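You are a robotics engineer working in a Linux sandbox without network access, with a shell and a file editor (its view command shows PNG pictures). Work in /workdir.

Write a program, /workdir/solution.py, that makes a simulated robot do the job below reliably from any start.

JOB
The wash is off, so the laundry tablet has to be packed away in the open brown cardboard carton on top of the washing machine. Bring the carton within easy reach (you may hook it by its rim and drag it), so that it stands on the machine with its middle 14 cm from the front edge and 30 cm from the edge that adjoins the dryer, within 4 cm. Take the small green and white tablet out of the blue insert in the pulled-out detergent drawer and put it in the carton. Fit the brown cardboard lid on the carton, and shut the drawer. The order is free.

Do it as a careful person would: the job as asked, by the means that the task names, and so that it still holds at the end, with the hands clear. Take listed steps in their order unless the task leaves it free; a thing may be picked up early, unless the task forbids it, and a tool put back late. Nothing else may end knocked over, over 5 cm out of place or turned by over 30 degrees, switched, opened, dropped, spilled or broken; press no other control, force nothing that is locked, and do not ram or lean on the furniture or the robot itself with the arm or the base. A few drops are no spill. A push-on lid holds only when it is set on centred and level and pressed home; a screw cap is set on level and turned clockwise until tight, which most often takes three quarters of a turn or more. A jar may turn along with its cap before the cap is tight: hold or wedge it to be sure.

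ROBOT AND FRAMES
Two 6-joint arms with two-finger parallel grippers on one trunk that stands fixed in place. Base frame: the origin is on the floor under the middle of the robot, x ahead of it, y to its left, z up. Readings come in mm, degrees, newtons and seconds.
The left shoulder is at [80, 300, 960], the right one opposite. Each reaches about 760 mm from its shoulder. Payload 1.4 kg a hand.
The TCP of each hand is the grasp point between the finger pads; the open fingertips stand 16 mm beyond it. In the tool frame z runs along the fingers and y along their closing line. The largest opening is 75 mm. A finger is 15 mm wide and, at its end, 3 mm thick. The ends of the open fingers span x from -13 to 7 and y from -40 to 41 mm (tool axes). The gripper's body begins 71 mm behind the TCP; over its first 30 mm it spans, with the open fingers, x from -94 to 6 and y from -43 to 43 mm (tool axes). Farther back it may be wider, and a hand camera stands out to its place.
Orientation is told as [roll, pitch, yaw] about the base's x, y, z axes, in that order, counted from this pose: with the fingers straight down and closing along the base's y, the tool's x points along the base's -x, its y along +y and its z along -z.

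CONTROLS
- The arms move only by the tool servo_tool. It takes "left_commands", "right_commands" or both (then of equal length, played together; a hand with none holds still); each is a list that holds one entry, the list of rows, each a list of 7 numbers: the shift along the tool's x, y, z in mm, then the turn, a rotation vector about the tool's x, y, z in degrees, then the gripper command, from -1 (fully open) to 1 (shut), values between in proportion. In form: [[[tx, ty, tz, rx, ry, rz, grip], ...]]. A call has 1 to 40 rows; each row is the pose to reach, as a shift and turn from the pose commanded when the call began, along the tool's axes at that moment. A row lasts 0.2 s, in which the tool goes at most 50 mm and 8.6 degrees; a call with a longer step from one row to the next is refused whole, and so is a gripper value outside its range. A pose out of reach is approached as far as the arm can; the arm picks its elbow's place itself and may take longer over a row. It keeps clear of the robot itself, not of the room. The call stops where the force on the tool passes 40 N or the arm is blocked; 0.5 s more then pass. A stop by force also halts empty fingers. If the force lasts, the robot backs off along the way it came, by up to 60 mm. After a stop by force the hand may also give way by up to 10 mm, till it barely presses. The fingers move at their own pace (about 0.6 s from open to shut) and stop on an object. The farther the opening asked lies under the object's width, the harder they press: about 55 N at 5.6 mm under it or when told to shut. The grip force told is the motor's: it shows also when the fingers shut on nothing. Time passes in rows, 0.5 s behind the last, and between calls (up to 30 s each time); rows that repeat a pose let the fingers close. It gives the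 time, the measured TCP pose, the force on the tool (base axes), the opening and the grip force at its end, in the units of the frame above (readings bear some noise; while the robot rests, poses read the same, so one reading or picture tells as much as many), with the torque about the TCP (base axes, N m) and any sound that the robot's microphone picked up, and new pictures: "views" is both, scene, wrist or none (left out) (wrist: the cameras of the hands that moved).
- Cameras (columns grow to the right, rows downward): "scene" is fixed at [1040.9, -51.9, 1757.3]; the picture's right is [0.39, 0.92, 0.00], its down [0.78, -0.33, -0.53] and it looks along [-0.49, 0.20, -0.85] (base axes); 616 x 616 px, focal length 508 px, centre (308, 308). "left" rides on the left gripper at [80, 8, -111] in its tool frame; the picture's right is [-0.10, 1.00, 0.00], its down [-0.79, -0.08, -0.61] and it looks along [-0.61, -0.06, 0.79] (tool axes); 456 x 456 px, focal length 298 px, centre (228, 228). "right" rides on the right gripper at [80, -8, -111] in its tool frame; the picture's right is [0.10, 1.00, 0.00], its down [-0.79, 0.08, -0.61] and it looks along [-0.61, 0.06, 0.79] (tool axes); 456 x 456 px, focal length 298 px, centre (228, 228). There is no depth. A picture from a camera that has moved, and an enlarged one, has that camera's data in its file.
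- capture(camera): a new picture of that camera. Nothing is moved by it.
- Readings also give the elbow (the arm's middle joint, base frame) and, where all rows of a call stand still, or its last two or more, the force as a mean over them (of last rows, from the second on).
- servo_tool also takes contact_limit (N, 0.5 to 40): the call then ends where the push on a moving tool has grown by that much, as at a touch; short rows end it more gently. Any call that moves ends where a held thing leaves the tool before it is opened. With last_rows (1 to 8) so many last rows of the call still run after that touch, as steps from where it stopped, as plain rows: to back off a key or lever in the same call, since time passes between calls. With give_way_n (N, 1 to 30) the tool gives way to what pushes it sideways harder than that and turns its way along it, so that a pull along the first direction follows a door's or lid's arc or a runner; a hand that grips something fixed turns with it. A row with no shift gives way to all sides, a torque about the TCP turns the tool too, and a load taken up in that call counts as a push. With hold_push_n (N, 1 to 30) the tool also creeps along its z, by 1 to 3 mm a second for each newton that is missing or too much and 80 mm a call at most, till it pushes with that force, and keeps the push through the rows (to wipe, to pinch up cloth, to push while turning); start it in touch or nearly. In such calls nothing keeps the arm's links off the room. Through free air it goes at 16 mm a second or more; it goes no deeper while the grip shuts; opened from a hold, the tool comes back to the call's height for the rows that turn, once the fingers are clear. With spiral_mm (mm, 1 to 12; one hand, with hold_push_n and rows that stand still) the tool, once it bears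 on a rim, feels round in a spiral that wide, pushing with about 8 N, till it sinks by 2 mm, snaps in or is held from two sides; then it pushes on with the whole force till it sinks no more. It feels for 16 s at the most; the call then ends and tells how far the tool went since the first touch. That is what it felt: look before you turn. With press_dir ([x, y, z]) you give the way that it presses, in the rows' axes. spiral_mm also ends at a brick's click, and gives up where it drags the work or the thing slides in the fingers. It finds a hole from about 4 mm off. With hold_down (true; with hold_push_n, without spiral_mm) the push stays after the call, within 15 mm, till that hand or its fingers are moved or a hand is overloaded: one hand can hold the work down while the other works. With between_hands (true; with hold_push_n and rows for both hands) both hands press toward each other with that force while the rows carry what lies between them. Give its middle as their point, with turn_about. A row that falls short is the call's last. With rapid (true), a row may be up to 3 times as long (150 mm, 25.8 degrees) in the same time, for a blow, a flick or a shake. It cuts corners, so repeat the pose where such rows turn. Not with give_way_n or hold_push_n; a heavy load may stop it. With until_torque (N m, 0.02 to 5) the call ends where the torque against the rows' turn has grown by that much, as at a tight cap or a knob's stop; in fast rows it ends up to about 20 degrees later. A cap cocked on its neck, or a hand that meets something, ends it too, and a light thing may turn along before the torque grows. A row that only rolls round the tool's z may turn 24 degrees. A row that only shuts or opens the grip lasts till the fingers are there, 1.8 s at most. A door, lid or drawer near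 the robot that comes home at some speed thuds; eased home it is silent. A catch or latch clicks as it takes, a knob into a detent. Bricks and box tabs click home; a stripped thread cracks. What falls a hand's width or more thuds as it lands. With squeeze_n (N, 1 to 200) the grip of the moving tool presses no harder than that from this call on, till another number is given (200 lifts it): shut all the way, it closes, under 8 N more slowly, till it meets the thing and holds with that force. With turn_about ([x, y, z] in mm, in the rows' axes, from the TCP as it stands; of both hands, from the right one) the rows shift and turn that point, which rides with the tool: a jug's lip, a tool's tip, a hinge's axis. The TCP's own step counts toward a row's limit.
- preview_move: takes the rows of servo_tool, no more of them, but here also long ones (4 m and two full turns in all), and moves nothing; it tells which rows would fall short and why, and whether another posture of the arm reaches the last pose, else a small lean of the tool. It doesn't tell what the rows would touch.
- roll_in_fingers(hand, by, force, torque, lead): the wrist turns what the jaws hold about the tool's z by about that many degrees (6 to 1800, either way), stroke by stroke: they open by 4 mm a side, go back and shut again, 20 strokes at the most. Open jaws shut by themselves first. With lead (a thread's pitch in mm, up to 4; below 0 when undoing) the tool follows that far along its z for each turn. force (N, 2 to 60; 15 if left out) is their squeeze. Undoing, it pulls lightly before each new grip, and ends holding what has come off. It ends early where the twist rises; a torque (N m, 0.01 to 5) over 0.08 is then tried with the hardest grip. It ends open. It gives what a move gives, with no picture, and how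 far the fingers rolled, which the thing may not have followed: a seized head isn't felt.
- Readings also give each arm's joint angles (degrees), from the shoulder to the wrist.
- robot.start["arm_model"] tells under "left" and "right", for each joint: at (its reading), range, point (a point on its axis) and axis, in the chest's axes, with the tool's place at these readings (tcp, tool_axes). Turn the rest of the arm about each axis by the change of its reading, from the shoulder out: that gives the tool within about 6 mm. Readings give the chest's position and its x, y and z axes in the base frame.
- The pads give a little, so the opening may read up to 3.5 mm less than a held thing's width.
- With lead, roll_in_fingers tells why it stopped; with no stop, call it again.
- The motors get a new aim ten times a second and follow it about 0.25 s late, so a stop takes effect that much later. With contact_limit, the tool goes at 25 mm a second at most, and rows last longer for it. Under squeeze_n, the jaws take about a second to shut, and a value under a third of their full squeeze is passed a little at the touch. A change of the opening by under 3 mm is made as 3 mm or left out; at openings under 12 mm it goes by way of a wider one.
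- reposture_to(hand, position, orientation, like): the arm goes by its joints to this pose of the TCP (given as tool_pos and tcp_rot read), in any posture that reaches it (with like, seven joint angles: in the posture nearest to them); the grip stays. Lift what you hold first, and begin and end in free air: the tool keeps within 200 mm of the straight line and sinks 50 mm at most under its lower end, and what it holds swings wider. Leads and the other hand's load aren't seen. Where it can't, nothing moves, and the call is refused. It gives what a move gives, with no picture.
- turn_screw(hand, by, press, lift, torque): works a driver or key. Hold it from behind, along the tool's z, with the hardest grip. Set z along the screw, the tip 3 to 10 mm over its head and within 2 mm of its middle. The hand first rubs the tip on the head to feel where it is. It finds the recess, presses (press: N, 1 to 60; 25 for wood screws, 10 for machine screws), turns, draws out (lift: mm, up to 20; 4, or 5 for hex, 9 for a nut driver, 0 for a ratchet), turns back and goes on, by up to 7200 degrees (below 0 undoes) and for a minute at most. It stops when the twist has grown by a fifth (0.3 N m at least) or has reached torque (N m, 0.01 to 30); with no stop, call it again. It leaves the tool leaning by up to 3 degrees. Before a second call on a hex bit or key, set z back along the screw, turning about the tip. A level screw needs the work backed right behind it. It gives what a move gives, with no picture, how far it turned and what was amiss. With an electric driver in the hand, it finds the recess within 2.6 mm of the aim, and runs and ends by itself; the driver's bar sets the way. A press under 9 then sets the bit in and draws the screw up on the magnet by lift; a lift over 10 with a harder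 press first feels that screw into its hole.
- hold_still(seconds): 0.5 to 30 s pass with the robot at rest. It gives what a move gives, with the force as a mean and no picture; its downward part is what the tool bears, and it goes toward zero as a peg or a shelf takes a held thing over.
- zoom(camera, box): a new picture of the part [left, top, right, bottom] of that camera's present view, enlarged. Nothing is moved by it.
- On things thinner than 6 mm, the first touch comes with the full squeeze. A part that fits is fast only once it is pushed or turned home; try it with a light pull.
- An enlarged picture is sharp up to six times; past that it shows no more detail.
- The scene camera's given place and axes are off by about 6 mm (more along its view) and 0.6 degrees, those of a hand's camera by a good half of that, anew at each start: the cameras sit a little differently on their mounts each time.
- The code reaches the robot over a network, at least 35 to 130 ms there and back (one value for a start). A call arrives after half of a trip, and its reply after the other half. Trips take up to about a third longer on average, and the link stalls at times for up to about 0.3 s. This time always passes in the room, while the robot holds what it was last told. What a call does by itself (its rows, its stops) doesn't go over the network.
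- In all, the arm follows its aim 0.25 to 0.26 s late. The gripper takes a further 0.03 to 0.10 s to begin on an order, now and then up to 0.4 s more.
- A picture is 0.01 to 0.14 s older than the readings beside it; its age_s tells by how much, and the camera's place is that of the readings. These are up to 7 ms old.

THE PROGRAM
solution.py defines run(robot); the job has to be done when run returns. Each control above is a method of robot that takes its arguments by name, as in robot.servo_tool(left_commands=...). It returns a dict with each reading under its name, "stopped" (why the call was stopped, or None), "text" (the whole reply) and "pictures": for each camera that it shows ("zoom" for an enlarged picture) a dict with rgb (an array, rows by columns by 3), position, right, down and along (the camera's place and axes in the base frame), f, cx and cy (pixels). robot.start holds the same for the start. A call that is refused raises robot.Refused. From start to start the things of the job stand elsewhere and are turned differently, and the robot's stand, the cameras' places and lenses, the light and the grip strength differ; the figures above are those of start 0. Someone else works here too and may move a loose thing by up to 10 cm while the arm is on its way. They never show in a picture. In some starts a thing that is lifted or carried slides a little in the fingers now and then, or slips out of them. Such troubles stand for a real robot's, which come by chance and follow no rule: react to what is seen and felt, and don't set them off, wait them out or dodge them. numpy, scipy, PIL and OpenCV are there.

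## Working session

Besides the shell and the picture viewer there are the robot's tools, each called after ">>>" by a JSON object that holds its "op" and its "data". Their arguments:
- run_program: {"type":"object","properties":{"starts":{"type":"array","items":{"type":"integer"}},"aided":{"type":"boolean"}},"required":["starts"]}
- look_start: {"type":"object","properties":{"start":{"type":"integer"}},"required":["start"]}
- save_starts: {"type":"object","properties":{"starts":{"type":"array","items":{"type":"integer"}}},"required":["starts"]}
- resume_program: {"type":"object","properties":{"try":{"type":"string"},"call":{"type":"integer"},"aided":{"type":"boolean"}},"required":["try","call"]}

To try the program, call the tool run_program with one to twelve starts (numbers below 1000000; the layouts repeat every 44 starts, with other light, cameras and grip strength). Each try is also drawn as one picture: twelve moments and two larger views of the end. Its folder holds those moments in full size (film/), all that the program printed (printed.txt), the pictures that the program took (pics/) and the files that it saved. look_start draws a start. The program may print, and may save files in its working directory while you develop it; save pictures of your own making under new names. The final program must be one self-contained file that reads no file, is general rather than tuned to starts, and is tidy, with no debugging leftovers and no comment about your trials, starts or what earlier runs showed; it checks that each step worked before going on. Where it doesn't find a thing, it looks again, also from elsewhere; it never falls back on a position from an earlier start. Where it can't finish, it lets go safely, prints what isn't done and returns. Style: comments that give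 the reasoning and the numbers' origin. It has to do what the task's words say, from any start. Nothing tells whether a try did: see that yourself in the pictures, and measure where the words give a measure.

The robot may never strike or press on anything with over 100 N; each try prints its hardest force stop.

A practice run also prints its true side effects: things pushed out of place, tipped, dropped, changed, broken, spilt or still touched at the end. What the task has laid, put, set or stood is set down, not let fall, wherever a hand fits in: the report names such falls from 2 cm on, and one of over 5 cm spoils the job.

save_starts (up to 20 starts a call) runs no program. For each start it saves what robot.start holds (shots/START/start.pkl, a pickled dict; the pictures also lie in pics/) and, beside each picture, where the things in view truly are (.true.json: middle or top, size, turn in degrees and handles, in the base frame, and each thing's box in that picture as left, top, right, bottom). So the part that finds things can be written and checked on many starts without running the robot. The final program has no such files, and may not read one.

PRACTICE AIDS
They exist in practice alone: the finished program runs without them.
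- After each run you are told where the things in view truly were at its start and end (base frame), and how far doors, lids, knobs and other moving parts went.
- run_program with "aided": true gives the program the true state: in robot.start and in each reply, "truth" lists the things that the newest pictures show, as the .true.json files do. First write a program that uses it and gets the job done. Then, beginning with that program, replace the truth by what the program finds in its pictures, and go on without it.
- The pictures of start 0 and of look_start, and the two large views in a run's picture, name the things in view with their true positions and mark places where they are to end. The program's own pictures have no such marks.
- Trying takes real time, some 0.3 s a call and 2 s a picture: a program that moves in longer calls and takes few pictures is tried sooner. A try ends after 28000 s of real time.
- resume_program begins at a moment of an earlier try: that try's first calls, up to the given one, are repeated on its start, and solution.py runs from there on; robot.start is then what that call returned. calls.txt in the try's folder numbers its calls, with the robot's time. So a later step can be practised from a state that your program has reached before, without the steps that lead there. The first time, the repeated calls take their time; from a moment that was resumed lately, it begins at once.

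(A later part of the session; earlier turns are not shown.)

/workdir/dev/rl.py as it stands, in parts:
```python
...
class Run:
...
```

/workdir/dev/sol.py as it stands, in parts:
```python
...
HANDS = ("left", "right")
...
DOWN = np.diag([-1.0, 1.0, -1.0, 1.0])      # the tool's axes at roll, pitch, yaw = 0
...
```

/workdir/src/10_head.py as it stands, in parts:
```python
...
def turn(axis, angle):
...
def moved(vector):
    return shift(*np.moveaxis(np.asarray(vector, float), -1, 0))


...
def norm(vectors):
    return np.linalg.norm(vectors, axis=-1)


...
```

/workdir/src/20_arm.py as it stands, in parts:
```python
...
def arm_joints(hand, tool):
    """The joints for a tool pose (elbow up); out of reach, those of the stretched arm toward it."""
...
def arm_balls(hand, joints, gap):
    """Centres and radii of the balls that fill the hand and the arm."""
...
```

```bash
cd /workdir; cat src/20_arm.py src/30_vision.py
```

```text
# ---------------------------------------------------------------- the arm's model

# Link lengths and offsets, read off robot.start["arm_model"].
UPPER_ARM, FOREARM, FOREARM_BEND, WRIST_LINK = 264.0, 252.2, 13.8, 74.2
HAND_LENGTH, FINGER_OFFSET, SHOULDER_OFFSET = 166.0, 44.6, 20.0
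TIP = 16.0                                  # the fingertips stand this far beyond the TCP
WIDEST = 75.0
HAND_CAMERA = shift(80, 0, -111) @ turn("y", -38) @ turn("z", 90)       # in the tool's frame
# Joints as used here: swing, shoulder, elbow, wrist pitch, wrist yaw, roll; left-turning for
# both arms.  The elbow stays bent and the wrist yaw short of its singular ends.
JOINT_LOW = np.array([-140.0, -80.0, 32.0, -88.0, -76.0, -118.0])
JOINT_HIGH = np.array([140.0, 118.0, 170.0, 88.0, 76.0, 118.0])


def arm_base(hand):
    return np.array([60.0, 300.0 if hand == "left" else -300.0, 960.0])


def bearing(hand, point):
    away = point - arm_base(hand)
    return np.degrees(np.arctan2(away[..., 1], away[..., 0]))


def arm_frames(hand, joints):
    """Frames at the elbow, the wrist's pitch axis, its yaw axis and the TCP."""
    swing, shoulder, elbow, pitch, yaw, roll = np.moveaxis(joints, -1, 0)
    at_elbow = (moved(arm_base(hand)) @ turn("z", swing) @ shift(SHOULDER_OFFSET)
                @ turn("y", shoulder) @ shift(z=UPPER_ARM))
    at_pitch = at_elbow @ turn("y", elbow - FOREARM_BEND) @ shift(z=FOREARM)
    at_yaw = at_pitch @ turn("y", pitch + FOREARM_BEND) @ shift(z=WRIST_LINK)
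    tool = at_yaw @ turn("x", -yaw) @ turn("z", roll) @ shift(FINGER_OFFSET, 0, HAND_LENGTH)
    return at_elbow, at_pitch, at_yaw, tool


def arm_joints(hand, tool):
    """The joints for a tool pose (elbow up); out of reach, those of the stretched arm toward it."""
    wrist = placed(tool, [[-FINGER_OFFSET, 0, -HAND_LENGTH]])[..., 0, :] - arm_base(hand)
    swing = np.degrees(np.arctan2(wrist[..., 1], wrist[..., 0]))
    local = turn("z", -swing) @ tool
    yaw = np.degrees(np.arcsin(np.clip(local[..., 1, 2], -1, 1)))
    slope = np.arctan2(local[..., 0, 2], local[..., 2, 2]) % (2 * np.pi)
    out = norm(wrist[..., :2]) - SHOULDER_OFFSET - WRIST_LINK * np.sin(slope)
    up = wrist[..., 2] - WRIST_LINK * np.cos(slope)
    bend = np.arccos(np.clip((out ** 2 + up ** 2 - UPPER_ARM ** 2 - FOREARM ** 2)
                             / (2 * UPPER_ARM * FOREARM), -1, 0.99))
    shoulder = np.degrees(np.arctan2(out, up) - np.arctan2(FOREARM * np.sin(bend),
                                                           UPPER_ARM + FOREARM * np.cos(bend)))
    elbow, slope = np.degrees(bend) + FOREARM_BEND, np.degrees(slope)
    roll = yaw_of(turn("x", yaw) @ turn("y", -slope) @ local)
    return np.stack([swing, shoulder, elbow, slope - shoulder - elbow, yaw, roll], -1)


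def joint_slack(joints):
    """Degrees to the nearest limit; 2 mm count as one at the arm's full stretch, and at the wrist's
    nearest place to the swing axis, where the real arm would flip to another posture."""
    _, shoulder, elbow, pitch, *_ = np.radians(np.moveaxis(joints, -1, 0))
    bend = elbow - np.radians(FOREARM_BEND)
    reach_left = (UPPER_ARM + FOREARM) * (1 - np.cos(bend / 2)) - 6
    wrist_out = (UPPER_ARM * np.sin(shoulder) + FOREARM * np.sin(shoulder + bend)
                 + WRIST_LINK * np.sin(shoulder + elbow + pitch)) - 50
    to_limits = np.minimum(joints - JOINT_LOW, JOINT_HIGH - joints).min(-1)
    return np.minimum(to_limits, np.minimum(reach_left, wrist_out) / 2)


# The hand as balls (x, y, z, radius) in the tool's frame, sized from enlarged pictures.  A finger
# is a flat plate inside and a wedge outside; its y counts from the inner face.
FINGER_BALLS = np.array([[3, 2, 13, 3], [-4, 2, 13, 3], [2, 3, 4, 5], [-8, 3, 4, 5], [1, 5, -8, 6], [-14, 5, -8, 6],
                         [-1, 7, -22, 8], [-22, 6, -22, 7], [-3, 10, -36, 10], [-31, 7, -37, 9],
                         [-4, 13, -52, 12], [-30, 10, -52, 11], [-55, 8, -53, 10], [-82, 7, -56, 10]], float)
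BODY_BALLS = np.array([[x, y, -78, 17] for x in (-10, -44, -78) for y in (-27, 27)]
                      + [[-45, 0, z, 32] for z in (-105, -140, -175)]
                      + [[10, 0, -122, 10], [35, 0, -122, 10], [58, 0, -122, 10], [84, 0, -122, 19]], float)
FINGERS = range(2 * len(FINGER_BALLS))      # where these lie among an arm's balls
FINGER_ENDS = [i + k * len(FINGER_BALLS) for k in (0, 1) for i in range(8)]
LIMBS = (slice(0, -7), slice(-7, -3), slice(-3, None))      # hand, forearm and upper arm


def hand_balls(gap):
    finger = FINGER_BALLS + [0, gap / 2, 0, 0]
    return np.vstack([finger, finger * [1, -1, 1, 1], BODY_BALLS])


def arm_balls(hand, joints, gap):
    """Centres and radii of the balls that fill the hand and the arm."""
    at_elbow, at_pitch, at_yaw, tool = arm_frames(hand, joints)
    parts = [(tool, hand_balls(gap)),
             (at_yaw, np.array([[-62, 0, -5, 44.0]])),
             (at_pitch, np.array([[0, 0, 0, 46], [0, 0, -65, 36], [0, 0, -125, 38], [0, 0, -185, 42.0]])),
             (at_elbow, np.array([[0, 0, 0, 58], [0, 0, -70, 40], [0, 0, -140, 38.0]]))]
    return (np.concatenate([placed(frame, balls[:, :3]) for frame, balls in parts], -2),
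            np.concatenate([balls[:, 3] for _, balls in parts]))


# ---------------------------------------------------------------- obstacles

def block(low, high, frame=np.eye(4)):
    """An obstacle: the pose of a box's middle and its size."""
    low, high = np.array(low, float), np.array(high, float)
    return frame @ moved((low + high) / 2), high - low


def hollow(pose, size, wall):
    """The four walls and the floor of an open box."""
    x, y, z = size / 2
    return [block(low, high, pose) for low, high in (
        ((-x, -y, -z), (wall - x, y, z)), ((x - wall, -y, -z), (x, y, z)),
        ((-x, -y, -z), (x, wall - y, z)), ((-x, y - wall, -z), (x, y, z)),
        ((-x, -y, -z), (x, y, wall - z)))]


def distance_to(blocks, points):
    """Distance of points (..., n, 3) from the nearest block, negative inside."""
    flat = np.ascontiguousarray(np.insert(np.float32(points).reshape(-1, 3), 3, 1, 1).T)
    nearest = np.full(flat.shape[1], np.inf, np.float32)
    for pose, size in blocks:
        over = np.abs(np.float32(inverse(pose)[:3]) @ flat) - np.float32(size[:, None] / 2)
        distance = np.sqrt((np.maximum(over, 0) ** 2).sum(0)) + np.minimum(over.max(0), 0)
        nearest = np.minimum(nearest, distance)
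    return nearest.reshape(points.shape[:-1])


def hand_room(tools, blocks, gap, skip=()):
    """The least distance of the hand alone from the blocks."""
    balls = np.delete(hand_balls(gap), list(skip), 0)
    return (distance_to(blocks, placed(tools, balls[:, :3])) - balls[:, 3]).min(-1)


def footprint_gap(pose_a, size_a, pose_b, size_b):
    """The widest gap along any side's normal between two upright boxes, negative if they overlap."""
    gaps = []
    for one, size, other, other_size in ((pose_a, size_a, pose_b, size_b), (pose_b, size_b, pose_a, size_a)):
        seen = inverse(one) @ other
        reach = np.abs(seen[..., :2, :3]) @ (other_size / 2)
        gaps.append((np.abs(seen[..., :2, 3]) - reach - size[:2] / 2).max(-1))
    return np.maximum(*gaps)
# ---------------------------------------------------------------- pictures

# What an edge looks like, as weights on the step from outside to inside in tan, in blue and in
# brightness, and on a step of either sign in brightness and in tan.  A weight is the inverse of
# a clear step's slope, in shares of white per pixel.
TAN_EDGE = (35, -8, 0, 0, 0)
BLUE_EDGE = (0, 25, 0, 0, 0)
BRIGHT_EDGE = (0, 0, 25, 0, 0)
ANY_EDGE = (0, 0, 0, 25, 20)


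class View:
    """A picture with its camera, and its colours as measures that vanish on white and grey."""

    def __init__(self, picture, camera_error=np.zeros(6), white=None):
        told = np.eye(4)
        told[:3] = np.transpose([picture[key] for key in ("right", "down", "along", "position")])
        self.camera = nudged(told, camera_error)
        self.focal, self.centre = picture["f"], np.array([picture["cx"], picture["cy"]]) - 0.5
        rgb = picture["rgb"].astype(np.float32)
        if white is None:                   # the brightest quarter is mostly the white machines
            total = rgb.sum(2)
            white = np.median(rgb[total >= np.percentile(total, 75)], 0)
        self.white = white
        red, green, blue = np.moveaxis(rgb / np.float32(white), -1, 0)
        self.bright = (red + green + blue) / 3
        self.tan = (green - blue) - 0.4 * (red - green)     # the red term drops the wooden floor
        self.blue = blue - red
        self.green = np.minimum(green - red, 2.5 * (green - blue) + 0.6 * (green - red))
        self.lime = (green - blue) - 2.5 * (red - green)
        self.cover = np.full(red.shape, 1e6, np.float32)    # depth of whatever hides the things

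    def cardboard(self, strict):
        """From +1 where a pixel is tan to -1 where it isn't; 0 where the arms hide it.

        Cardboard has 0.1 to 0.2 of tan for its brightness, the floor and wall under 0.06.
        Brightly lit sides are washed out, but stay warmer than the machine's top; with strict
        under 1 paler ones count too.
        """
        tan, blue, bright = (cv2.GaussianBlur(image, (0, 0), 1.0) for image in (self.tan, self.blue, self.bright))
        vote = np.maximum((tan / (bright + 0.15) - 0.075) / 0.03,
                          np.minimum((-blue / strict - 0.085) / 0.03, (bright - 0.82) / 0.05))
        return np.clip(vote, -1, 1) * (self.cover > 1e5)

    @property
    def eye(self):
        return self.camera[:3, 3]

    def depth(self, points):
        return (points - self.eye) @ self.camera[:3, 2]

    def pixels(self, points, camera=None):
        camera = self.camera if camera is None else camera
        seen = (points - camera[:3, 3]) @ camera[:3, :3]
        return self.centre + self.focal * seen[..., :2] / np.maximum(seen[..., 2:], 1)

    def on_level(self, pixels, height):
        rays = np.insert((pixels - self.centre) / self.focal, 2, 1, -1) @ self.camera[:3, :3].T
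        return self.eye + rays * (height - self.eye[2]) / rays[..., 2:]

    def hide_balls(self, centres, radii):
        depths, pixels = self.depth(centres), self.pixels(centres)
        for i in np.argsort(-depths):
            if depths[i] > 50:              # 6 mm more for the error of the arm's readings
                disc = np.zeros(self.cover.shape, np.uint8)
                cv2.circle(disc, pixels[i].astype(int), int((radii[i] + 6) * self.focal / depths[i]), 1, -1)
                self.cover[(disc > 0) & (self.cover > depths[i])] = depths[i]

    def outline(self, pose, size):
        """A mask of the pixels that a box covers."""
        mask = np.zeros(self.cover.shape, np.uint8)
        hull = cv2.convexHull(np.round(self.pixels(placed(pose, corners(size)))).astype(np.int32))
        return cv2.fillConvexPoly(mask, hull, 1) > 0

    def shows(self, points):
        return sample(self.cover, self.pixels(points), cv2.INTER_NEAREST) > self.depth(points)


def sample(image, pixels, how=cv2.INTER_LINEAR):
    """The image at (..., 2) pixels; NaN outside."""
    spots = np.float32(pixels).reshape(-1, 2)
    rows = np.resize(spots, (len(spots) // 512 + 1, 512, 2))
    values = cv2.remap(image, rows, None, how, borderMode=cv2.BORDER_CONSTANT, borderValue=np.nan)
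    return values.ravel()[:len(spots)].reshape(pixels.shape[:-1])


def blobs(mask):
    """The pixels of each patch of a mask, the largest first."""
    count, labels, stats, _ = cv2.connectedComponentsWithStats(np.uint8(mask))
    order = 1 + np.argsort(-stats[1:count, cv2.CC_STAT_AREA])
    return [np.argwhere(labels == label)[:, ::-1].astype(float) for label in order[:5]]


def pieces(start, end, length=30.0):
    """An edge cut into short pieces (n, 2, 3), leaving out its very ends."""
    start, end = np.array(start, float), np.array(end, float)
    count = max(1, round(norm(end - start) / length))
    points = start + (end - start) * np.linspace(0.06, 0.94, count + 1)[:, None]
    return np.stack([points[:-1], points[1:]], 1)


def box_edges(size, length):
    """The pieces of a box's edges, with the normals of the faces to their left and right."""
    ends, faces, unit = [], [], np.eye(3)
    for axis, a, b in itertools.product(range(3), (-1, 1), (-1, 1)):
        first, second = a * unit[(axis + 1) % 3], b * unit[(axis + 2) % 3]
        middle, half = (first + second) * size / 2, np.cross(second, first) * size / 2
        cut = pieces(middle - half, middle + half, length)
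        ends.append(cut)
        faces += [(first, second)] * len(cut)
    return np.concatenate(ends), np.array(faces)


def box_sight(eye, poses, size):
    """A box's edge pieces in the base frame, and for each: +1 or -1 on the outline (the side on
    which the box lies in the picture), else 0; and whether it is a crease between two seen faces."""
    ends, faces = box_edges(size, np.clip(norm(poses[..., :3, 3] - eye).mean() / 15, 12, 30))
    sight = placed(inverse(poses), [eye]) - ends[:, 0]
    seen = np.einsum("...ni,nki->...nk", sight, faces) > 0
    world = placed(poses, ends.reshape(-1, 3)).reshape(poses.shape[:-2] + ends.shape)
    return world, seen[..., 0] * 1 - seen[..., 1] * 1, seen.all(-1)


def edge_normals(ends):
    along = ends[..., 1, :] - ends[..., 0, :]
    return np.stack([-along[..., 1], along[..., 0]], -1) / (norm(along)[..., None] + 1e-9)


def edge_strength(view, ends, looks, offsets):
    """For each piece (pixel ends), how well the picture shows its kind of edge at each offset."""
    along = ends[:, :1] + (ends[:, 1:] - ends[:, :1]) * np.linspace(0, 1, 9)[:, None]
    spots = along[:, :, None] + edge_normals(ends)[:, None, None] * offsets[:, None]
    tan, blue, bright = (np.nan_to_num(2 * gaussian_filter1d(sample(image, spots).mean(1), 1.8, order=1))
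                         for image in (view.tan, view.blue, view.bright))
    steps = np.stack([tan, blue, bright, np.abs(bright), np.abs(tan)], -1)
    return np.maximum(np.einsum("nok,nk->no", steps, looks), 0)


def fit_edges(view, project, looks, spread):
    """Finds the parameters that lay a model's edge pieces on the picture's edges.

    project gives the pieces' pixel ends for some parameters, and spread is how far from zero
    each parameter may well be.  Random draws find the right valley and ever narrower weighted
    least squares its bottom.  Gives the parameters and how well each piece is borne out (0 to 1).
    """
    spread = np.asarray(spread, float)
    unit, best = np.eye(len(spread)), np.zeros(len(spread))
    draws = np.random.default_rng(0).normal(size=(3000, len(spread))) * np.linspace(0, 1.3, 3000)[:, None]
    for coarse in (True, False, False):
        ends = project(best * spread)
        normals = edge_normals(ends)
        slopes = np.stack([100 * ((project((best + 0.01 * e) * spread) - ends).mean(1) * normals).sum(1)
                           for e in unit], 1)
        reach = np.clip(2.5 * norm(slopes).max(), 5, 70) if coarse else 5
        offsets = np.arange(-reach - 3, reach + 3, 0.5)
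        strength = edge_strength(view, ends, looks, offsets)
        before, after = np.roll(strength, 1, 1), np.roll(strength, -1, 1)
        peak = (strength >= before) & (strength > after) & (strength > 0.25) & (np.abs(offsets) < reach + 1)
        place = offsets + peak * 0.25 * (before - after) / np.minimum(before + after - 2 * strength, -1e-9)
        worth = peak * strength / (0.6 + strength)
        keep = np.argsort(-worth, 1)[:, :6]
        place, worth = np.take_along_axis(place, keep, 1), np.take_along_axis(worth, keep, 1)

        def pull(steps, width):
            miss = place - (steps @ slopes.T)[..., None]
            return worth * np.exp(-0.5 * (miss / width) ** 2)

        def merit(steps, width):
            return pull(steps, width).max(-1).sum(-1) - 0.5 * ((best + steps) ** 2).sum(-1)

        widest = max(reach / 8, 1.5)
        steps = draws[np.argsort(-merit(draws, widest))[:25]] if coarse else 0 * draws[:1]
        for width in np.geomspace(widest, 0.9, 12 if coarse else 4):
            weights = pull(steps, width)
            total = weights.sum(-1)
            aim = (weights * place).sum(-1) / (total + 1e-9)
            trust = total / (total + 0.2) / (0.6 * width) ** 2
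            steps = np.linalg.solve(np.einsum("sn,ni,nj->sij", trust, slopes, slopes) + unit,
                                    ((trust * aim) @ slopes - best)[..., None])[..., 0]
        step = steps[np.argmax(merit(steps, 1.2))]
        support = pull(step, 1.5).max(-1)
        best = best + step
    return best * spread, np.minimum(support / 0.45, 1)


def fit_box(view, guess, size, spread, others=(), behind=(), seen=None, pivot=(0, 0, 0), look=TAN_EDGE, creases=True):
    """Fits a box.  Others may hide it; what is behind it only spoils the contrast.

    The spread counts about a pivot in the box's frame, and the edges in sight are those of the
    pose seen.  Gives the pose, the share of these that bear it out, and the share in sight.
    """
    seen = guess if seen is None else seen
    ends, side, crease = box_sight(view.eye, seen, size)
    middles = view.pixels(ends.mean(1))

    def over(boxes):
        mask = np.zeros(view.cover.shape, np.float32)
        for box in boxes:
            mask[view.outline(*box)] = 1
        return sample(cv2.dilate(mask, np.ones((7, 7))), middles) > 0

    local, faint = placed(inverse(seen), ends), over(behind)
    level, foot = np.abs(local[:, 1, 2] - local[:, 0, 2]) < 1, local[:, 0, 2] < 1 - size[2] / 2
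    local[crease, :, :2] *= 1 - 2 * BEVEL / size[:2]
    looks = np.where(((side == 0) | faint)[:, None], ANY_EDGE, np.outer(side, look))
    wanted = ((side != 0) | (crease & level & creases)) & ~(faint & level & foot)
    used = wanted & view.shows(ends).all(1) & ~over(others)
    if used.sum() < 6:
        return guess, 0.0, 0.0
    frame, local = guess @ moved(pivot), local[used] - pivot
    step, support = fit_edges(view, lambda x: view.pixels(placed(nudged(frame, x), local)), looks[used], spread)
    return nudged(frame, step) @ inverse(moved(pivot)), support.mean(), used.sum() / wanted.sum()


def fit_box_loosely(view, guess, size, spread, pivot, steps, **options):
    """Fits a box that may be so far off that it shows other edges than its guess would.

    The fit starts from several steps aside and is run again with the edges that then show.  Of
    fits that are borne out alike, the nearest is taken.  Gives the pose and its support.
    """
    fits = []
    for start in moved(steps) @ guess:
        seen = fit_box(view, start, size, spread, pivot=pivot, **options)[0]
        pose, support, _ = fit_box(view, start, size, spread, seen=seen, pivot=pivot, **options)
        off = step_between(guess @ moved(pivot), pose @ moved(pivot))
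        fits.append((support - norm(off[:3]) / 250 - norm(off[3:]) / 200, pose, support))
    return max(fits, key=lambda fit: fit[0])[1:]


def search_box(view, machine, size, others=(), strict=1.0):
    """The likeliest poses of an upright tan box anywhere on the machine's top, the best first."""
    vote = view.cardboard(strict)
    for box in others:
        vote[view.outline(*box)] = 0
    x, y = combinations(np.arange(LEFT - 10, RIGHT + 60, 10.0), np.arange(FRONT, BACK + 20, 10.0))
    spots = placed(machine, np.stack([x, y, 0 * x + TOP + size[2] / 2], -1))
    spots = spots[sample(vote, view.pixels(spots)) >= 0]
    if not len(spots):
        return []
    index, yaw = combinations(np.arange(len(spots)), np.arange(0, 180, 7.5))
    poses = standing(*spots[index].T, yaw)
    body = np.stack(combinations(*[np.linspace(-0.42, 0.42, n) for n in (5, 4, 2)]), -1) * size
    score = np.nan_to_num(sample(vote, view.pixels(placed(poses, body)))).mean(-1)
    keep = np.argsort(-score)[:2500]
    poses, score = poses[keep], score[keep]
    ends, side, _ = box_sight(view.eye, poses, size)
    ends = view.pixels(ends)
    inward = edge_normals(ends) * side[..., None] * 7 * view.focal / view.depth(poses[0, :3, 3])
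    inside, outside = (np.nan_to_num(sample(vote, ends.mean(-2) + sign * inward)) for sign in (1, -1))
    score = score + ((inside - outside) * (side != 0)).sum(-1) / (side != 0).sum(-1)
    found = []
    for pose in poses[np.argsort(-score)[:200]]:
        if all(norm(pose[:3, 3] - other[:3, 3]) > 25 or abs(wrapped(yaw_of(pose) - yaw_of(other), 180)) > 20
               for other in found):
            found.append(pose)
    return found[:4]


def fit_tablet(view, patch, floor):
    """The tablet's pose on a floor, from the patch that its green half makes in the picture.

    One that has fallen may lie on any of its long faces.  Also gives the match between the patch
    and the green that this pose would show, which is about 0.8 for a tablet in full sight.
    """
    cells = np.stack(combinations(*(np.arange(1 - side / 2, side / 2, 2) for side in TABLET)), -1)      # 2 mm cubes
    faces = np.sign(cells) * (np.abs(cells) > TABLET / 2 - 2)
    cells, faces = (part[(cells[:, 2] > 0) & faces.any(1)] for part in (cells, faces))
    roll, yaw = combinations((0, 90, 180, 270), np.arange(0, 180, 2))
    axes, heights = turn("z", yaw) @ turn("x", roll), floor + np.where(roll % 180, TABLET[1], TABLET[2]) / 2
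    spot = view.on_level(patch.mean(0), floor + TABLET[2])
    sight, cell = (view.eye - spot) @ axes[:, :3, :3] / view.depth(spot), 2 * view.focal / view.depth(spot)
    areas = np.maximum(faces * sight[:, None], 0).sum(-1) * cell ** 2
    middles = np.einsum("pn,pni->pi", areas, placed(axes, cells)) / areas.sum(-1)[:, None]
    poses = moved(view.on_level(patch.mean(0), (heights + middles[:, 2])[:, None]) - middles) @ axes
    mask = np.zeros(view.cover.shape, np.float32)
    mask[tuple(patch.astype(int).T[::-1])] = 1
    mask = cv2.GaussianBlur(mask, (0, 0), 1.5 * cell)       # else all that fits inside would do alike
    common = (areas * np.nan_to_num(sample(mask, view.pixels(placed(poses, cells))))).sum(-1)
    match = common / (areas.sum(-1) + len(patch) - common)
    best = np.argmax(match + 0.1 * (roll == 0))
    return poses[best], match[best]


def machine_edges(eye):
    """Edge pieces of the machine and the open drawer, and their looks, for an eye in its frame.

    Seen from above, each edge has its bright or blue side to the right.
    """
    h = INSERT_HALF
    lines = [((LEFT, BACK, 849), (RIGHT, BACK, 849), BRIGHT_EDGE),
             ((RIGHT, 118, 848), (LEFT, 118, 848), BRIGHT_EDGE),        # the groove behind the fascia
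             ((LEFT, 113, 846), (RIGHT, 113, 846), BRIGHT_EDGE),
             ((RIGHT, BACK, 846), (RIGHT, 120, 846), BRIGHT_EDGE),
             ((486, 120, 848), (486, 520, 848), BRIGHT_EDGE),           # the dryer's edge
             ((-PANEL_HALF, -71, 818), (PANEL_HALF, -71, 818), BRIGHT_EDGE)]
    if eye[0] > LEFT:
        lines.append(((LEFT, 120, 850), (LEFT, BACK, 850), BRIGHT_EDGE))
    ring = [(-h, -h), (-h, h), (h, h), (h, -h)]
    for a, b in zip(ring, ring[1:] + ring[:1]):
        out = np.add(a, b) / (2 * h)
        if out @ eye[:2] < h:               # the rim is the insert's outline on its far sides
            lines.append(((*(0.85 * np.array(a) + 0.15 * h * out), INSERT_RIM),
                          (*(0.85 * np.array(b) + 0.15 * h * out), INSERT_RIM), BLUE_EDGE))
    cuts = [pieces(a, b, 35) for a, b, _ in lines]
    return np.concatenate(cuts), np.array([line[2] for line, cut in zip(lines, cuts) for _ in cut], float)


def robot_edges(eye):
    """The outline of the robot's beam and posts, which are darker than the room."""
    ends, side, _ = box_sight(eye, *block(*BEAM))
    cuts = [np.where(side[:, None, None] > 0, ends, ends[:, ::-1])[side != 0]]
    for x, radius, low, high in POSTS:
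        across = np.cross([x, 0, 0] - eye, [0, 0, 1])
        across *= radius / norm(across)
        cuts += [pieces([x, 0, low] - across, [x, 0, high] - across),
                 pieces([x, 0, high] + across, [x, 0, low] + across)]
    ends = np.concatenate(cuts)
    return ends, np.tile(-np.array(BRIGHT_EDGE), (len(ends), 1))


def find_mount(view, tool, gap):
    """The true pose of a hand's camera in the tool's frame, by the outline of the dark, open fingers.

    That outline is the mean over many pictures: a finger's slanted inner edge and its outer one.
    """
    lines = (((-35.6, 0, -28.5), (-7.8, 0, 12.5)), ((7, 2.3, 15.5), (7.3, 7.1, -13.1)),
             ((7.3, 7.1, -13.1), (8.3, 20.8, -48.5)))
    finger = np.concatenate([pieces(a, b, 9) for a, b in lines]) + [0, gap / 2, 0]
    ends = placed(tool, np.concatenate([finger, finger[:, ::-1] * [1, -1, 1]]))
    error, support = fit_edges(view, lambda step: view.pixels(ends, nudged(view.camera, step)),
                               np.tile(-np.array(BRIGHT_EDGE), (len(ends), 1)), [3.5] * 3 + [0.35] * 3)
    return inverse(tool) @ nudged(view.camera, error * (support.mean() > 0.6))


def find_machine(view):
    """The machine's pose: the blue insert gives its place, and its edges the way it faces."""
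    smooth = cv2.GaussianBlur(view.blue, (0, 0), 1.5)
    best, best_score = None, 0.5
    for patch in blobs(cv2.morphologyEx(np.uint8(smooth > 0.09), cv2.MORPH_CLOSE, np.ones((9, 9))))[:3]:
        spot = view.on_level(patch.mean(0), (INSERT_FLOOR + INSERT_RIM) / 2)
        if len(patch) < (50 * view.focal / view.depth(spot)) ** 2 or norm(spot[:2]) > 1200:
            continue                        # too small for the insert, or far out of reach
        for pose in standing(spot[0], spot[1], 0, np.arange(0, 360, 5.0)):
            ends, looks = machine_edges(placed(inverse(pose), [view.eye])[0])
            used = view.shows(placed(pose, ends)).all(1)
            if used.sum() < 20:
                continue
            step, support = fit_edges(view, lambda s: view.pixels(placed(nudged(pose, s), ends[used])),
                                      looks[used], [12, 12, 5, 0.4, 0.4, 3])
            score = support.sum() / (len(support) + 15)     # a few pieces may be borne out by chance
            if score > best_score:
                best, best_score = nudged(pose, step * [1, 1, 0, 0, 0, 1]), score
    return best


def calibrate(view, machine, boxes):
    """The camera's error and the machine's pose, from one fit to all straight edges in sight.

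    The machine's top and the boxes on it fix the camera's height and lean; the robot's own frame
    ties it to the base frame.
    """
    frames = [np.eye(4), machine] + [pose for pose, _ in boxes]
    parts = [robot_edges(view.eye), machine_edges(placed(inverse(machine), [view.eye])[0])]
    for pose, size in boxes:
        ends, side, _ = box_sight(view.eye, pose, size)
        parts.append((placed(inverse(pose), ends[side != 0]), side[side != 0, None] * np.array(TAN_EDGE)))
    used = [view.shows(placed(frame, ends)).all(1) for frame, (ends, _) in zip(frames, parts)]

    def frame_at(values, i):
        x, y, yaw = values[3 + 3 * i:6 + 3 * i] if i else (0, 0, 0)
        return nudged(frames[i], np.array([x, y, 0, 0, 0, yaw]))

    def project(values):
        points = [placed(frame_at(values, i), parts[i][0][used[i]]) for i in range(len(frames))]
        return view.pixels(np.concatenate(points), nudged(view.camera, values[:6]))

    looks = np.concatenate([part[1][keep] for part, keep in zip(parts, used)])
    # The things were found with the camera as told, so they line up as they are, and only the
    # robot may be far off.  The search therefore starts from joint shifts of camera and things.
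    mix = np.eye(3 + 3 * len(frames))
    for i in range(1, len(frames)):
        lever = frames[i][:3, 3] - view.eye
        mix[3 + 3 * i:5 + 3 * i, :2] = np.eye(2)
        mix[3 + 3 * i:6 + 3 * i, 5] = np.radians(-lever[1]), np.radians(lever[0]), 1
        drop = view.eye[2] - TOP
        mix[3 + 3 * i:5 + 3 * i, 2] = lever[:2] / drop
        mix[3 + 3 * i, 4], mix[4 + 3 * i, 3] = -np.radians(drop), np.radians(drop)
    spread = [5, 5, 5, 0.4, 0.4, 0.4] + [4, 4, 0.6] * (len(frames) - 1)
    values, _ = fit_edges(view, lambda v: project(mix @ v), looks, spread)
    values = mix @ values
    return values[:6], frame_at(values, 1)
```

```bash
cd /workdir; ls; ls runs 2>/dev/null | tail -20; ls dev; cat dev/rl.py; cat dev/wrap.py; cat dev/judge.py
```

```text
dev
pics
runs
shots
solution.py
src
start0
036_start165
036_start168
037_start146
037_start153
037_start200
037_start201
037_start202
037_start204
038_start200
038_start203
038_start205
038_start206
038_start207
038_start208
038_start209
038_start210
038_start211
038_start212
038_start213
038_start214
__pycache__
a.png
b.png
bites.pkl
build.py
e1.py
e2.py
e3.py
ed.py
exp.py
fake.py
final.py
fit0.py
geo.py
geo2.py
geo3.py
judge.py
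kin.py
m.png
mkset.py
mont.py
o0.txt
o1.txt
o2.txt
p0.txt
p1.txt
pics.py
plansim.py
ps0.txt
ps1.txt
replay.py
rl.py
sheet.py
sheet0.png
sheet1.png
sheet2.png
sheet3.png
sl.py
sol.py
solution_wrap.py
src_034
src_hang
src_perch
t1.py
t10.py
t11.py
t12.py
t13.py
t13lib.py
t14.py
t15.py
t16.py
t17.py
t18.py
t19.py
t2.py
t20.py
t21.py
t22.py
t23.py
t24.py
t25.py
t26.py
t27.py
t28.py
t29.py
t3.py
t30.py
t31.py
t32.py
t33.py
t34.py
t35.py
t36.py
t4.py
t5.py
t6.py
t7.py
t8.py
t9.py
tab.py
toy.py
toy2.py
toy3.py
toy4.py
tv.py
unused.py
v.png
v1.py
v2.py
v3.py
v4.py
v5.py
viz.py
wrap.py
"helpers to replay run logs"
import sys,pickle,glob,re
sys.path.insert(0,'/workdir/dev')
from sol import *
import viz
np.set_printoptions(linewidth=200,suppress=True,precision=2)
class Run:
    def __init__(s,name):
        s.d='/workdir/runs/'+name; s.log=pickle.load(open(s.d+'/log.pkl','rb')); s.lines=open(s.d+'/trace.txt').read().split('\n')
    def calls(s,w): return [int(l.split()[0]) for l in s.lines if w in l and l[0]!='#']
    def pic(s,k): return list(s.log[k-1][2]['pictures'].values())[0]
    def truth(s,k):
        T={}
        for n,_,r in s.log[:k]:
            for t in r.get('truth') or []: T[t['name']]=t
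        return T
    def scene(s,k,upto=None):
        "a scene whose robot replays the log from call k on; the machine is located as in the run"
        run=s
        class R:
            class Refused(Exception): pass
            n=k-1
            def capture(r,camera): r.n+=1; return run.log[r.n-1][2]
            def zoom(r,camera,box): r.n+=1; return run.log[r.n-1][2]
        def readings(k): return next(r for n,_,r in s.log[:k][::-1] if 'left_tool_pos' in r and n=='servo_tool')
        r=R(); r.start=dict(readings(k)); r.start['pictures']=viz.load(0)[0]['pictures']
        l=Link(r); sc=Scene(l,{h:Arm(l,h) for h in HANDS})
        c=s.calls('locate.wide')[-1]; r.n=c-1; l.readings=readings(c); sc.locate()
        r.n=k-1; l.readings=readings(k)
        return sc
"development wrapper: logs the calls, the steps and the truth; restores the state on a resume"
import sys,pickle,glob,os,time,traceback
import numpy as np
import sol
from sol import *
np.set_printoptions(linewidth=220,suppress=True)
NAMES={'keepsake box':'carton','keepsake box lid':'lid','laundry tablet':'tablet','washing machine detergent drawer':'drawer','detergent insert':'insert','laundry soap bar':'soap'}
class Proxy:
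    def __init__(s,robot): s.r=robot; s.start=robot.start; s.Refused=robot.Refused; s.log=[]; s.T={}; s.n=0; s.job=None; s.note(robot.start); s.trace=open('trace.txt','w')
    def note(s,r):
        ch=[]
        for t in r.get('truth',[]) or []:
            k=NAMES.get(t['name'])
            if k:
                v=(t.get('centre'),t.get('yaw'),t.get('tilt'))
                if k not in s.T or v!=(s.T[k].get('centre'),s.T[k].get('yaw'),s.T[k].get('tilt')): ch.append(f"{k} {v}")
                s.T[k]=t
        return ch
    def __getattr__(s,name):
        def f(**k):
            r=getattr(s.r,name)(**k); s.n+=1; s.log.append((name,k,r)); ch=s.note(r)
            who=[x.name for x in traceback.extract_stack() if x.filename.endswith('sol.py')][2:-1]
            line=f"{s.n} {'.'.join(who)} "
            for h in HANDS:
                if h+'_commands' in k:
                    extra=[l for l in r['text'].split('\n') if not l.startswith(('left_','right_','chest','time_s')) and 'joints allow' not in l]
                    line+=f"{h[0]} x{len(k[h+'_commands'][0])} t{r['time_s']} {r[h+'_tool_pos']} {r[h+'_tcp_rot']} F{r[h+'_wrist_force']} gap {r[h+'_finger_gap']} {r[h+'_grip_force']} {r['stopped'] or ''} {extra or ''}"
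            print(line,*ch,file=s.trace,flush=True)
            return r
        return f
def err(p,t,period=180):
    if p is None or t is None: return None
    return np.append(p[:3,3]-t['centre'],wrapped(yaw_of(p)-t['yaw'],period)).round(1).tolist()
def where(sc,p): return None if p is None else f"({sc.local(p[:3,3])[0]:.0f},{sc.local(p[:3,3])[1]:.0f},{wrapped(yaw_of(p)-yaw_of(sc.machine),180):.0f})"
SC=('mounts','camera_error','white','machine','carton','lid','soap','insert','tablet','drawer_out','packed')
def run(robot,verbose=True,prepare=None):
    P=Proxy(robot); job=Job(P); sc=job.scene; states={}
    ns=job.next_step; steps=[]; notes=open('notes.txt','w')
    def note(*a):
        print(*a,file=notes,flush=True); print('#',*a,file=P.trace,flush=True)
        if str(a[0]).startswith(('Setback','Done','Not')): steps.append('<'+' '.join(map(str,a)).replace('Setback: ','')[:90]+'>')
    sol.print=note
    def key(r): return (round(r['time_s'],1),*r['left_tool_pos'],*r['right_tool_pos'])
    def next_step():
        states[key(job.link.readings)]=pickle.dumps(({k:getattr(sc,k) for k in SC},{k:v for k,v in job.__dict__.items() if k not in('link','arms','scene','planner','next_step','get_bearings')},{h:(a.aim,a.gap) for h,a in job.arms.items()}))
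        pickle.dump(states,open('states.pkl','wb'))
        t=time.process_time(); st=ns()
        e=' '.join(f"{k}{err(getattr(sc,k),P.T.get(k))}" for k in ('carton','lid','tablet') if k in P.T and not(k=='tablet' and sc.packed))
        d=''
        if st and len(st)>1 and isinstance(st[1],Plan) and st[1].arm:
            d=f"{st[1].arm.hand} c{st[1].cost:.0f} dip{np.degrees(np.arcsin(-st[1].poses[1][2,2])):.0f}"
            if len(st)>2 and isinstance(st[2],np.ndarray) and st[2].ndim==3: d+=' to '+where(sc,st[2][-1])
        steps.append(f"{st[0].__name__.split('_')[0] if st else 'end'}{P.n}")
        note(f"[{P.n}] C{where(sc,sc.carton)} L{where(sc,sc.lid)} {e} -> {st and st[0].__name__} {d} {time.process_time()-t:.0f}s")
        return st
    job.next_step=next_step
    if robot.start['time_s']>1 and not getattr(prepare,'own',0):
        best=(1e9,None)
        for f in sorted(glob.glob('/workdir/runs/*/states.pkl')):
            for k,v in pickle.load(open(f,'rb')).items():
                d=np.abs(np.subtract(k,key(robot.start))).sum()
                if d<=best[0]: best=(d,v,f)
        print('state',round(best[0],1),best[2],key(robot.start))
        a,b,c=pickle.loads(best[1]); sc.__dict__.update(a); job.__dict__.update(b)
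        for h in c: job.arms[h].aim,job.arms[h].gap=c[h]
    if prepare: prepare(job)
    try: job.work()
    finally:
        print(*steps)
        for n,k,r in P.log:
            for p in r.get('pictures',{}).values(): p['rgb']=np.asarray(p['rgb'],np.uint8)
        pickle.dump(P.log,open('log.pkl','wb'))
"distance of the carton from its goal, from a run's traces"
import sys,glob,re,numpy as np
from rl import Run
for d in sorted(glob.glob('/workdir/runs/'+sys.argv[1]+'_*')):
    r=Run(d.split('/')[-1]); T0=r.truth(4); T=r.truth(10**6)
    t=T0['laundry tablet']; a=np.radians(t['yaw']+90); R=np.array([[np.cos(a),-np.sin(a)],[np.sin(a),np.cos(a)]])
    c,l=T['keepsake box'],T['keepsake box lid']
    print(d.split('/')[-1],'off',(R.T@(np.array(c['centre'][:2])-t['centre'][:2])-[179,238]).round(),'lid',np.subtract(l['centre'],c['centre']),'lean',sum('leant' in x for x in r.lines),'meet',sum('would meet' in x for x in r.lines),'thud',sum('thud' in x for x in r.lines))
```

```bash
cd /workdir/runs; for s in 213 214 200; do echo == $s; cut -c1-220 038_start$s/notes.txt | grep -v '^fix\|^held\|^stroke\|^drawer\|^tablet'; grep -n "would meet" 038_start$s/trace.txt | cut -c1-420 | head -4; done
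```

```text
== 213
[12] C(187,484,90) L(16,179,-33) carton[0.5, 3.6, 0.0, 0.0] lid[2.0, -0.9, 0.5, 0.1] tablet[-0.9, 0.0, 0.0, 0.0] -> pack_tablet left c18 dip58 0s
[36] C(187,484,90) L(16,179,-33) carton[0.4, 3.7, 0.0, 0.0] lid[2.0, -0.9, 0.5, 0.1] -> shut_drawer right c7 dip30 0s
[60] C(187,484,90) L(16,180,-33) carton[0.4, 3.6, 0.0, 0.0] lid[1.9, -0.8, 0.5, 0.1] -> slide_lid left c1 dip65 to (-67,280,-33) 2s
Setback: the lid has been moved
[67] C(187,484,90) L(58,216,-33) carton[0.5, 3.5, 0.0, 0.1] lid[0.9, -0.4, 0.5, -0.4] -> slide_lid left c1 dip65 to (-67,340,-33) 2s
[85] C(187,484,90) L(-67,343,-33) carton[0.5, 3.6, 0.0, 0.0] lid[0.9, 0.1, 0.5, 0.2] -> drag_carton left c2 dip33 to (166,242,90) 2s
[104] C(165,241,-90) L(-67,343,-33) carton[0.4, 1.7, 0.0, 0.3] lid[0.5, 0.4, 0.5, 0.1] -> put_lid_on right c9 dip12 1s
Setback: the hand fell short
Setback: the hand fell short
[138] C(165,241,-90) L(-66,352,-32) carton[0.3, 1.7, 0.0, 0.3] lid[0.4, 1.1, 0.5, 0.3] -> put_lid_on right c10 dip12 2s
Setback: the hand fell short
[177] C(165,241,-90) L(-67,360,-32) carton[0.3, 1.7, 0.0, 0.2] lid[0.8, 0.9, 0.5, 0.4] -> put_lid_on right c15 dip12 2s
Setback: the hand fell short
Setback: the hand fell short
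[213] C(165,241,-90) L(-62,356,-30) carton[0.3, 1.8, 0.0, 0.2] lid[-0.3, 1.2, 0.5, 0.1] -> put_lid_on right c10 dip12 1s
Setback: the hand fell short
Setback: the hand fell short
[252] C(165,241,-90) L(-62,360,-28) carton[0.3, 1.7, 0.0, 0.3] lid[-0.9, 2.0, 0.5, -0.3] -> put_lid_on right c15 dip12 2s
Setback: the hand fell short
[286] C(165,241,-90) L(-64,371,-29) carton[0.3, 1.7, 0.0, 0.2] lid[-0.7, 1.1, 0.5, -0.5] -> put_lid_on right c11 dip12 1s
Setback: the hand fell short
[324] C(165,241,-90) L(-70,335,-17) carton[0.4, 1.7, 0.0, 0.2] lid[-1.4, 2.4, 0.5, 0.4] -> drag_carton left c2 dip51 to (166,242,-75) 1s
[346] C(165,241,-74) L(-70,335,-17) carton[-0.0, 2.4, 0.0, 0.2] lid[-1.6, 2.5, 0.5, 0.5] -> put_lid_on right c12 dip12 1s
Setback: the hand fell short
[378] C(166,245,-75) L(134,242,-75) carton[0.3, 1.4, 0.0, 0.2] lid[4.7, -1.7, 0.8, -0.2] -> nudge_lid right c0 dip4 0s
[393] C(176,247,-74) L(174,257,-75) carton[1.3, 0.7, 0.0, -0.2] lid[0.9, -0.1, -2.6, -0.5] -> nudge_lid left c5 dip4 0s
[410] C(177,243,-74) L(179,241,-74) carton[0.8, 1.2, 0.0, -0.2] lid[1.7, 0.1, -1.4, -0.4] -> press_lid left c6 dip52 0s
[427] C(177,243,-74) L(179,241,-74) carton[1.0, 0.9, 0.0, -0.2] lid[2.2, -0.0, -1.1, -0.4] -> None  0s
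Done.
142:126 put_lid_on.lower.glide.play r x6 t187.3 [521.5, 174.4, 981.0] [-89.6, 11.6, 118.4] F[-0.5, -1.7, 2.5] gap 24.2 21.2  ['right hand out of reach, approached as far as the arm can: row 1 (row 1: the arm would meet the other arm; short by 4.0 mm and 0.0 degrees)']
143:127 put_lid_on.lower.glide.play r x6 t188.1 [521.5, 174.4, 981.0] [-89.6, 11.6, 118.4] F[-0.1, -1.7, 1.5] gap 24.2 20.3  ['right hand out of reach, approached as far as the arm can: row 1 (row 1: the arm would meet the other arm; short by 5.0 mm and 0.0 degrees)']
145:128 stand_back.end_errand.glide.play r x16 t189.0 [521.5, 174.4, 981.0] [-89.6, 11.6, 118.4] F[-0.2, -1.5, 0.5] gap 24.2 20.9  ['right hand out of reach, approached as far as the arm can: row 2 (row 2: the arm would meet the other arm; short by 15.0 mm and 1.0 degrees)']
185:164 put_lid_on.reach.settle.glide.play r x2 t247.0 [519.6, 174.7, 988.6] [-91.0, 10.9, 117.6] F[-0.9, -2.6, 1.7] gap 24.5 19.3  ['right hand out of reach, approached as far as the arm can: row 2 (row 2: the arm would meet the other arm; short by 6.0 mm and 1.0 degrees)'] lid ([591.0, 146.0, 994.0], 89.0, 11)
== 214
[12] C(313,472,10) L(6,354,-6) carton[1.4, -0.4, 0.0, -0.7] lid[0.3, -0.5, 0.5, 0.3] tablet[-0.3, -1.3, 0.0, 0.0] -> drag_carton left c12 dip27 to (232,468,-32) 0s
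[35] C(230,468,-32) L(6,354,-6) carton[1.5, -1.4, 0.0, 0.1] lid[0.3, -0.5, 0.5, 0.3] tablet[-0.4, -1.3, 0.0, 0.0] -> drag_carton left c2 dip39 to (198,466,-32) 0s
[54] C(199,465,-30) L(5,354,-6) carton[2.1, -1.3, 0.0, -0.4] lid[0.0, -0.5, 0.5, 0.3] tablet[-0.4, -1.3, 0.0, 0.0] -> pack_tablet left c16 dip58 0s
[83] C(199,465,-30) L(5,354,-6) carton[2.0, -1.2, 0.0, -0.4] lid[0.2, -0.5, 0.5, 0.3] -> shut_drawer right c6 dip30 0s
[107] C(199,465,-30) L(5,354,-6) carton[2.0, -1.2, 0.0, -0.4] lid[0.0, -0.5, 0.5, 0.3] -> slide_lid left c0 dip78 to (-57,340,-6) 2s
[126] C(199,466,-30) L(-54,338,-6) carton[1.5, -0.6, 0.0, -0.3] lid[0.3, -0.5, 0.5, 0.1] -> drag_carton left c2 dip45 to (166,242,-60) 2s
[146] C(166,239,-60) L(-55,338,-6) carton[0.2, -0.9, 0.0, -0.4] lid[0.2, -0.3, 0.5, 0.2] -> put_lid_on right c11 dip12 2s
Setback: the hand fell short
Setback: the hand fell short
[185] C(166,239,-60) L(-52,343,-5) carton[0.2, -0.9, 0.0, -0.4] lid[0.2, -0.3, 0.5, 0.4] -> put_lid_on right c17 dip12 2s
Setback: the hand fell short
[220] C(166,240,-61) L(174,190,-51) carton[0.6, -0.8, 0.0, 0.4] lid[0.2, -0.8, -1.6, -0.2] -> nudge_lid right c0 dip4 0s
[236] C(166,240,-61) L(175,190,-52) carton[0.6, -0.7, 0.0, 0.4] lid[0.5, -0.8, -1.7, -0.0] -> nudge_lid right c6 dip4 0s
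[254] C(165,246,-62) L(145,236,-62) carton[0.3, -0.7, 0.0, -0.1] lid[0.4, -1.0, -0.9, -0.3] -> nudge_lid right c0 dip4 0s
[269] C(169,249,-62) L(170,251,-62) carton[0.2, -0.4, 0.0, -0.2] lid[0.9, -0.7, -0.9, -0.3] -> press_lid left c5 dip52 0s
[283] C(170,249,-62) L(170,250,-62) carton[1.0, -0.6, 0.0, -0.3] lid[1.0, -1.0, -0.8, -0.3] -> None  0s
Done.
191:173 put_lid_on.lower.glide.play r x5 t253.4 [511.5, 148.6, 957.8] [-90.8, 9.6, 117.8] F[-2.6, -4.6, 1.6] gap 24.4 20.1  ['right hand out of reach, approached as far as the arm can: row 1 (row 1: the arm would meet the other arm; short by 5.0 mm and 0.0 degrees)'] lid ([589.0, 128.0, 986.0], -60.0, 10)
192:174 put_lid_on.lower.glide.play r x5 t254.2 [511.5, 148.6, 957.8] [-90.8, 9.6, 117.8] F[-2.2, -3.8, 1.0] gap 24.4 19.7  ['right hand out of reach, approached as far as the arm can: row 1 (row 1: the arm would meet the other arm; short by 5.0 mm and 0.0 degrees)']
194:175 stand_back.end_errand.glide.play r x18 t255.2 [511.5, 148.6, 957.8] [-90.8, 9.6, 117.8] F[-2.3, -4.0, 1.7] gap 24.4 19.6  ['right hand out of reach, approached as far as the arm can: row 2 (row 2: the arm would meet the other arm; short by 13.0 mm and 0.0 degrees)']
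237:214 put_lid_on.glide.play r x12 t317.7 [515.0, 144.8, 947.6] [-95.3, -4.6, 120.5] F[1.1, 0.6, -0.5] gap 24.2 18.9  ['right hand out of reach, approached as far as the arm can: row 8 (row 8: the arm would meet the other arm; short by 4.0 mm and 1.0 degrees)'] carton ([620.0, 132.0, 898.0], -61.0, 0) lid ([595.0, 117.0, 961.0], -62.0, 7)
== 200
[12] C(263,388,-33) L(-44,397,-90) carton[1.7, -0.7, 0.0, -0.6] lid[2.0, -0.5, 0.5, -0.1] tablet[-0.0, -1.2, 0.0, 0.0] -> drag_carton left c2 dip33 to (165,240,-33) 0s
[35] C(163,241,-33) L(-44,397,-90) carton[1.0, -1.2, 0.0, -0.6] lid[2.6, -0.5, 0.5, -0.0] tablet[-0.1, -1.3, 0.0, 0.0] -> pack_tablet left c11 dip76 0s
[64] C(163,241,-33) L(-44,397,-90) carton[0.8, -1.2, 0.0, -0.6] lid[2.5, -0.5, 0.5, -0.1] -> shut_drawer right c5 dip20 0s
[87] C(163,241,-33) L(-44,397,-90) carton[0.8, -1.2, 0.0, -0.6] lid[2.5, -0.5, 0.5, -0.1] -> slide_lid left c1 dip78 to (-67,310,-90) 2s
[106] C(163,241,-32) L(-65,309,90) carton[0.9, -1.2, 0.0, -0.6] lid[2.2, -0.5, 0.5, -0.1] -> drag_carton left c2 dip39 to (165,240,43) 2s
[124] C(165,240,43) L(-65,309,90) carton[1.6, -1.0, 0.0, -0.3] lid[2.0, -0.5, 0.5, -0.2] -> put_lid_on right c19 dip12 2s
Setback: the hand fell short
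[159] C(165,240,43) L(-74,299,-81) carton[1.8, -1.0, 0.0, -0.3] lid[3.2, -0.2, 0.5, -0.1] -> drag_carton left c2 dip51 to (165,240,58) 2s
[180] C(167,242,58) L(-74,299,-81) carton[1.1, -0.6, 0.0, -0.7] lid[3.2, -0.3, 0.5, -0.1] -> put_lid_on right c33 dip12 2s
[211] C(161,244,57) L(146,217,57) carton[1.2, -1.1, 0.0, -0.2] lid[5.3, -1.3, 2.4, 0.1] -> nudge_lid right c0 dip4 0s
[227] C(161,244,57) L(138,206,58) carton[1.1, -0.8, 0.0, 0.1] lid[0.5, 0.2, -2.2, 0.8] -> nudge_lid right c0 dip4 0s
[243] C(163,246,57) L(165,246,57) carton[0.9, -0.5, 0.0, 0.0] lid[2.0, -1.0, 0.3, 0.3] -> press_lid left c5 dip52 0s
[258] C(163,246,57) L(165,247,57) carton[1.4, -0.4, 0.0, 0.0] lid[2.6, -0.6, 0.7, 0.3] -> None  0s
Done.
163:147 put_lid_on.reach.glide.play r x3 t209.4 [465.5, 201.7, 1001.8] [-97.2, 11.2, 130.9] F[1.2, 0.9, 4.6] gap 24.6 17.7  ['right hand out of reach, approached as far as the arm can: row 2 (row 2: the arm would meet the other arm; short by 6.0 mm and 1.0 degrees)'] lid ([588.0, 234.0, 999.0], -136.0, 15)
164:148 put_lid_on.reach.settle.glide.play r x2 t210.1 [465.1, 201.9, 1000.3] [-97.1, 11.1, 130.9] F[-1.2, -1.9, 3.1] gap 24.6 17.3  ['right hand out of reach, approached as far as the arm can: row 1 (row 1: the arm would meet the other arm; short by 6.0 mm and 1.0 degrees)'] lid ([588.0, 234.0, 997.0], -136.0, 15)
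165:149 put_lid_on.reach.settle.glide.play r x2 t210.9 [464.9, 201.8, 1000.3] [-97.1, 11.1, 131.0] F[2.4, 1.6, 0.9] gap 24.6 17.2  ['right hand out of reach, approached as far as the arm can: row 1 (row 1: the arm would meet the other arm; short by 5.0 mm and 1.0 degrees)'] lid ([588.0, 234.0, 996.0], -136.0, 15)
167:150 stand_back.end_errand.glide.play r x12 t212.1 [465.0, 201.6, 999.2] [-97.0, 11.2, 131.0] F[-0.2, 0.0, 2.1] gap 24.6 17.6  ['right hand out of reach, approached as far as the arm can: row 2 (row 2: the arm would meet the other arm; short by 13.0 mm and 2.0 degrees)'] lid ([587.0, 234.0, 996.0], -136.0, 15)
```

```bash
cd /workdir/dev; cat > t37.py <<'E'
from rl import *
def pose(r,h):
    roll,pitch,yaw=r[h+'_tcp_rot']; return moved(r[h+'_tool_pos'])@turn('z',yaw)@turn('y',pitch)@turn('x',roll)@DOWN
for name in sorted(x.split('/')[-1] for x in glob.glob('/workdir/runs/03[4-8]*/')if 0) or sorted(x.split('/')[-2] for x in glob.glob('/workdir/runs/03[4-8]*/log.pkl')):
    R=Run(name); rows=[]
    for k,(n,a,r) in enumerate(R.log,1):
        if n!='servo_tool': continue
        J={h:arm_joints(h,pose(r,h)) for h in HANDS}
        B={h:arm_balls(h,J[h],r[h+'_finger_gap']) for h in HANDS}
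        D=norm(B['left'][0][:,None]-B['right'][0])-B['left'][1][:,None]-B['right'][1]
        i,j=np.unravel_index(D.argmin(),D.shape)
        rows.append((D.min(),k,i,j,'other arm' in r['text'],J))
    bad=[x for x in rows if x[4]]
    m=min(rows,key=lambda x:x[0])
    if bad or m[0]<70:
        print(name,'min',round(m[0]),m[1:5])
        for x in bad[:2]: print('    refused',round(x[0]),x[1:4],x[5]['left'].round(),x[5]['right'].round())
E
OMP_NUM_THREADS=1 python3 t37.py
```

```text
035_start111 min 39 (130, np.int64(1), np.int64(44), False)
035_start124 min 47 (166, np.int64(32), np.int64(41), False)
038_start200 min 34 (148, np.int64(13), np.int64(45), True)
    refused 34 (147, np.int64(13), np.int64(45)) [-80. -10. 105.  70.   0.  -0.] [  59.   52.   92.  -61.  -17. -103.]
    refused 34 (148, np.int64(13), np.int64(45)) [-80. -10. 105.  70.   0.  -0.] [  59.   52.   92.  -61.  -17. -103.]
038_start206 min 61 (123, np.int64(1), np.int64(44), False)
038_start208 min 62 (148, np.int64(41), np.int64(46), False)
038_start211 min 56 (126, np.int64(33), np.int64(46), False)
038_start213 min 43 (305, np.int64(13), np.int64(45), False)
    refused 46 (126, np.int64(13), np.int64(45)) [-79. -10. 105.  69.   0.  -0.] [  56.   56.   81.  -46.  -28. -101.]
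    refused 46 (127, np.int64(13), np.int64(45)) [-79. -10. 105.  69.   0.  -0.] [  56.   56.   81.  -46.  -28. -101.]
038_start214 min 50 (173, np.int64(13), np.int64(45), True)
    refused 50 (173, np.int64(13), np.int64(45)) [-79. -10. 104.  70.  -0.   1.] [  55.   55.   91.  -56.  -27. -100.]
    refused 50 (174, np.int64(13), np.int64(45)) [-79. -10. 104.  70.  -0.   1.] [  55.   55.   91.  -56.  -27. -100.]
```

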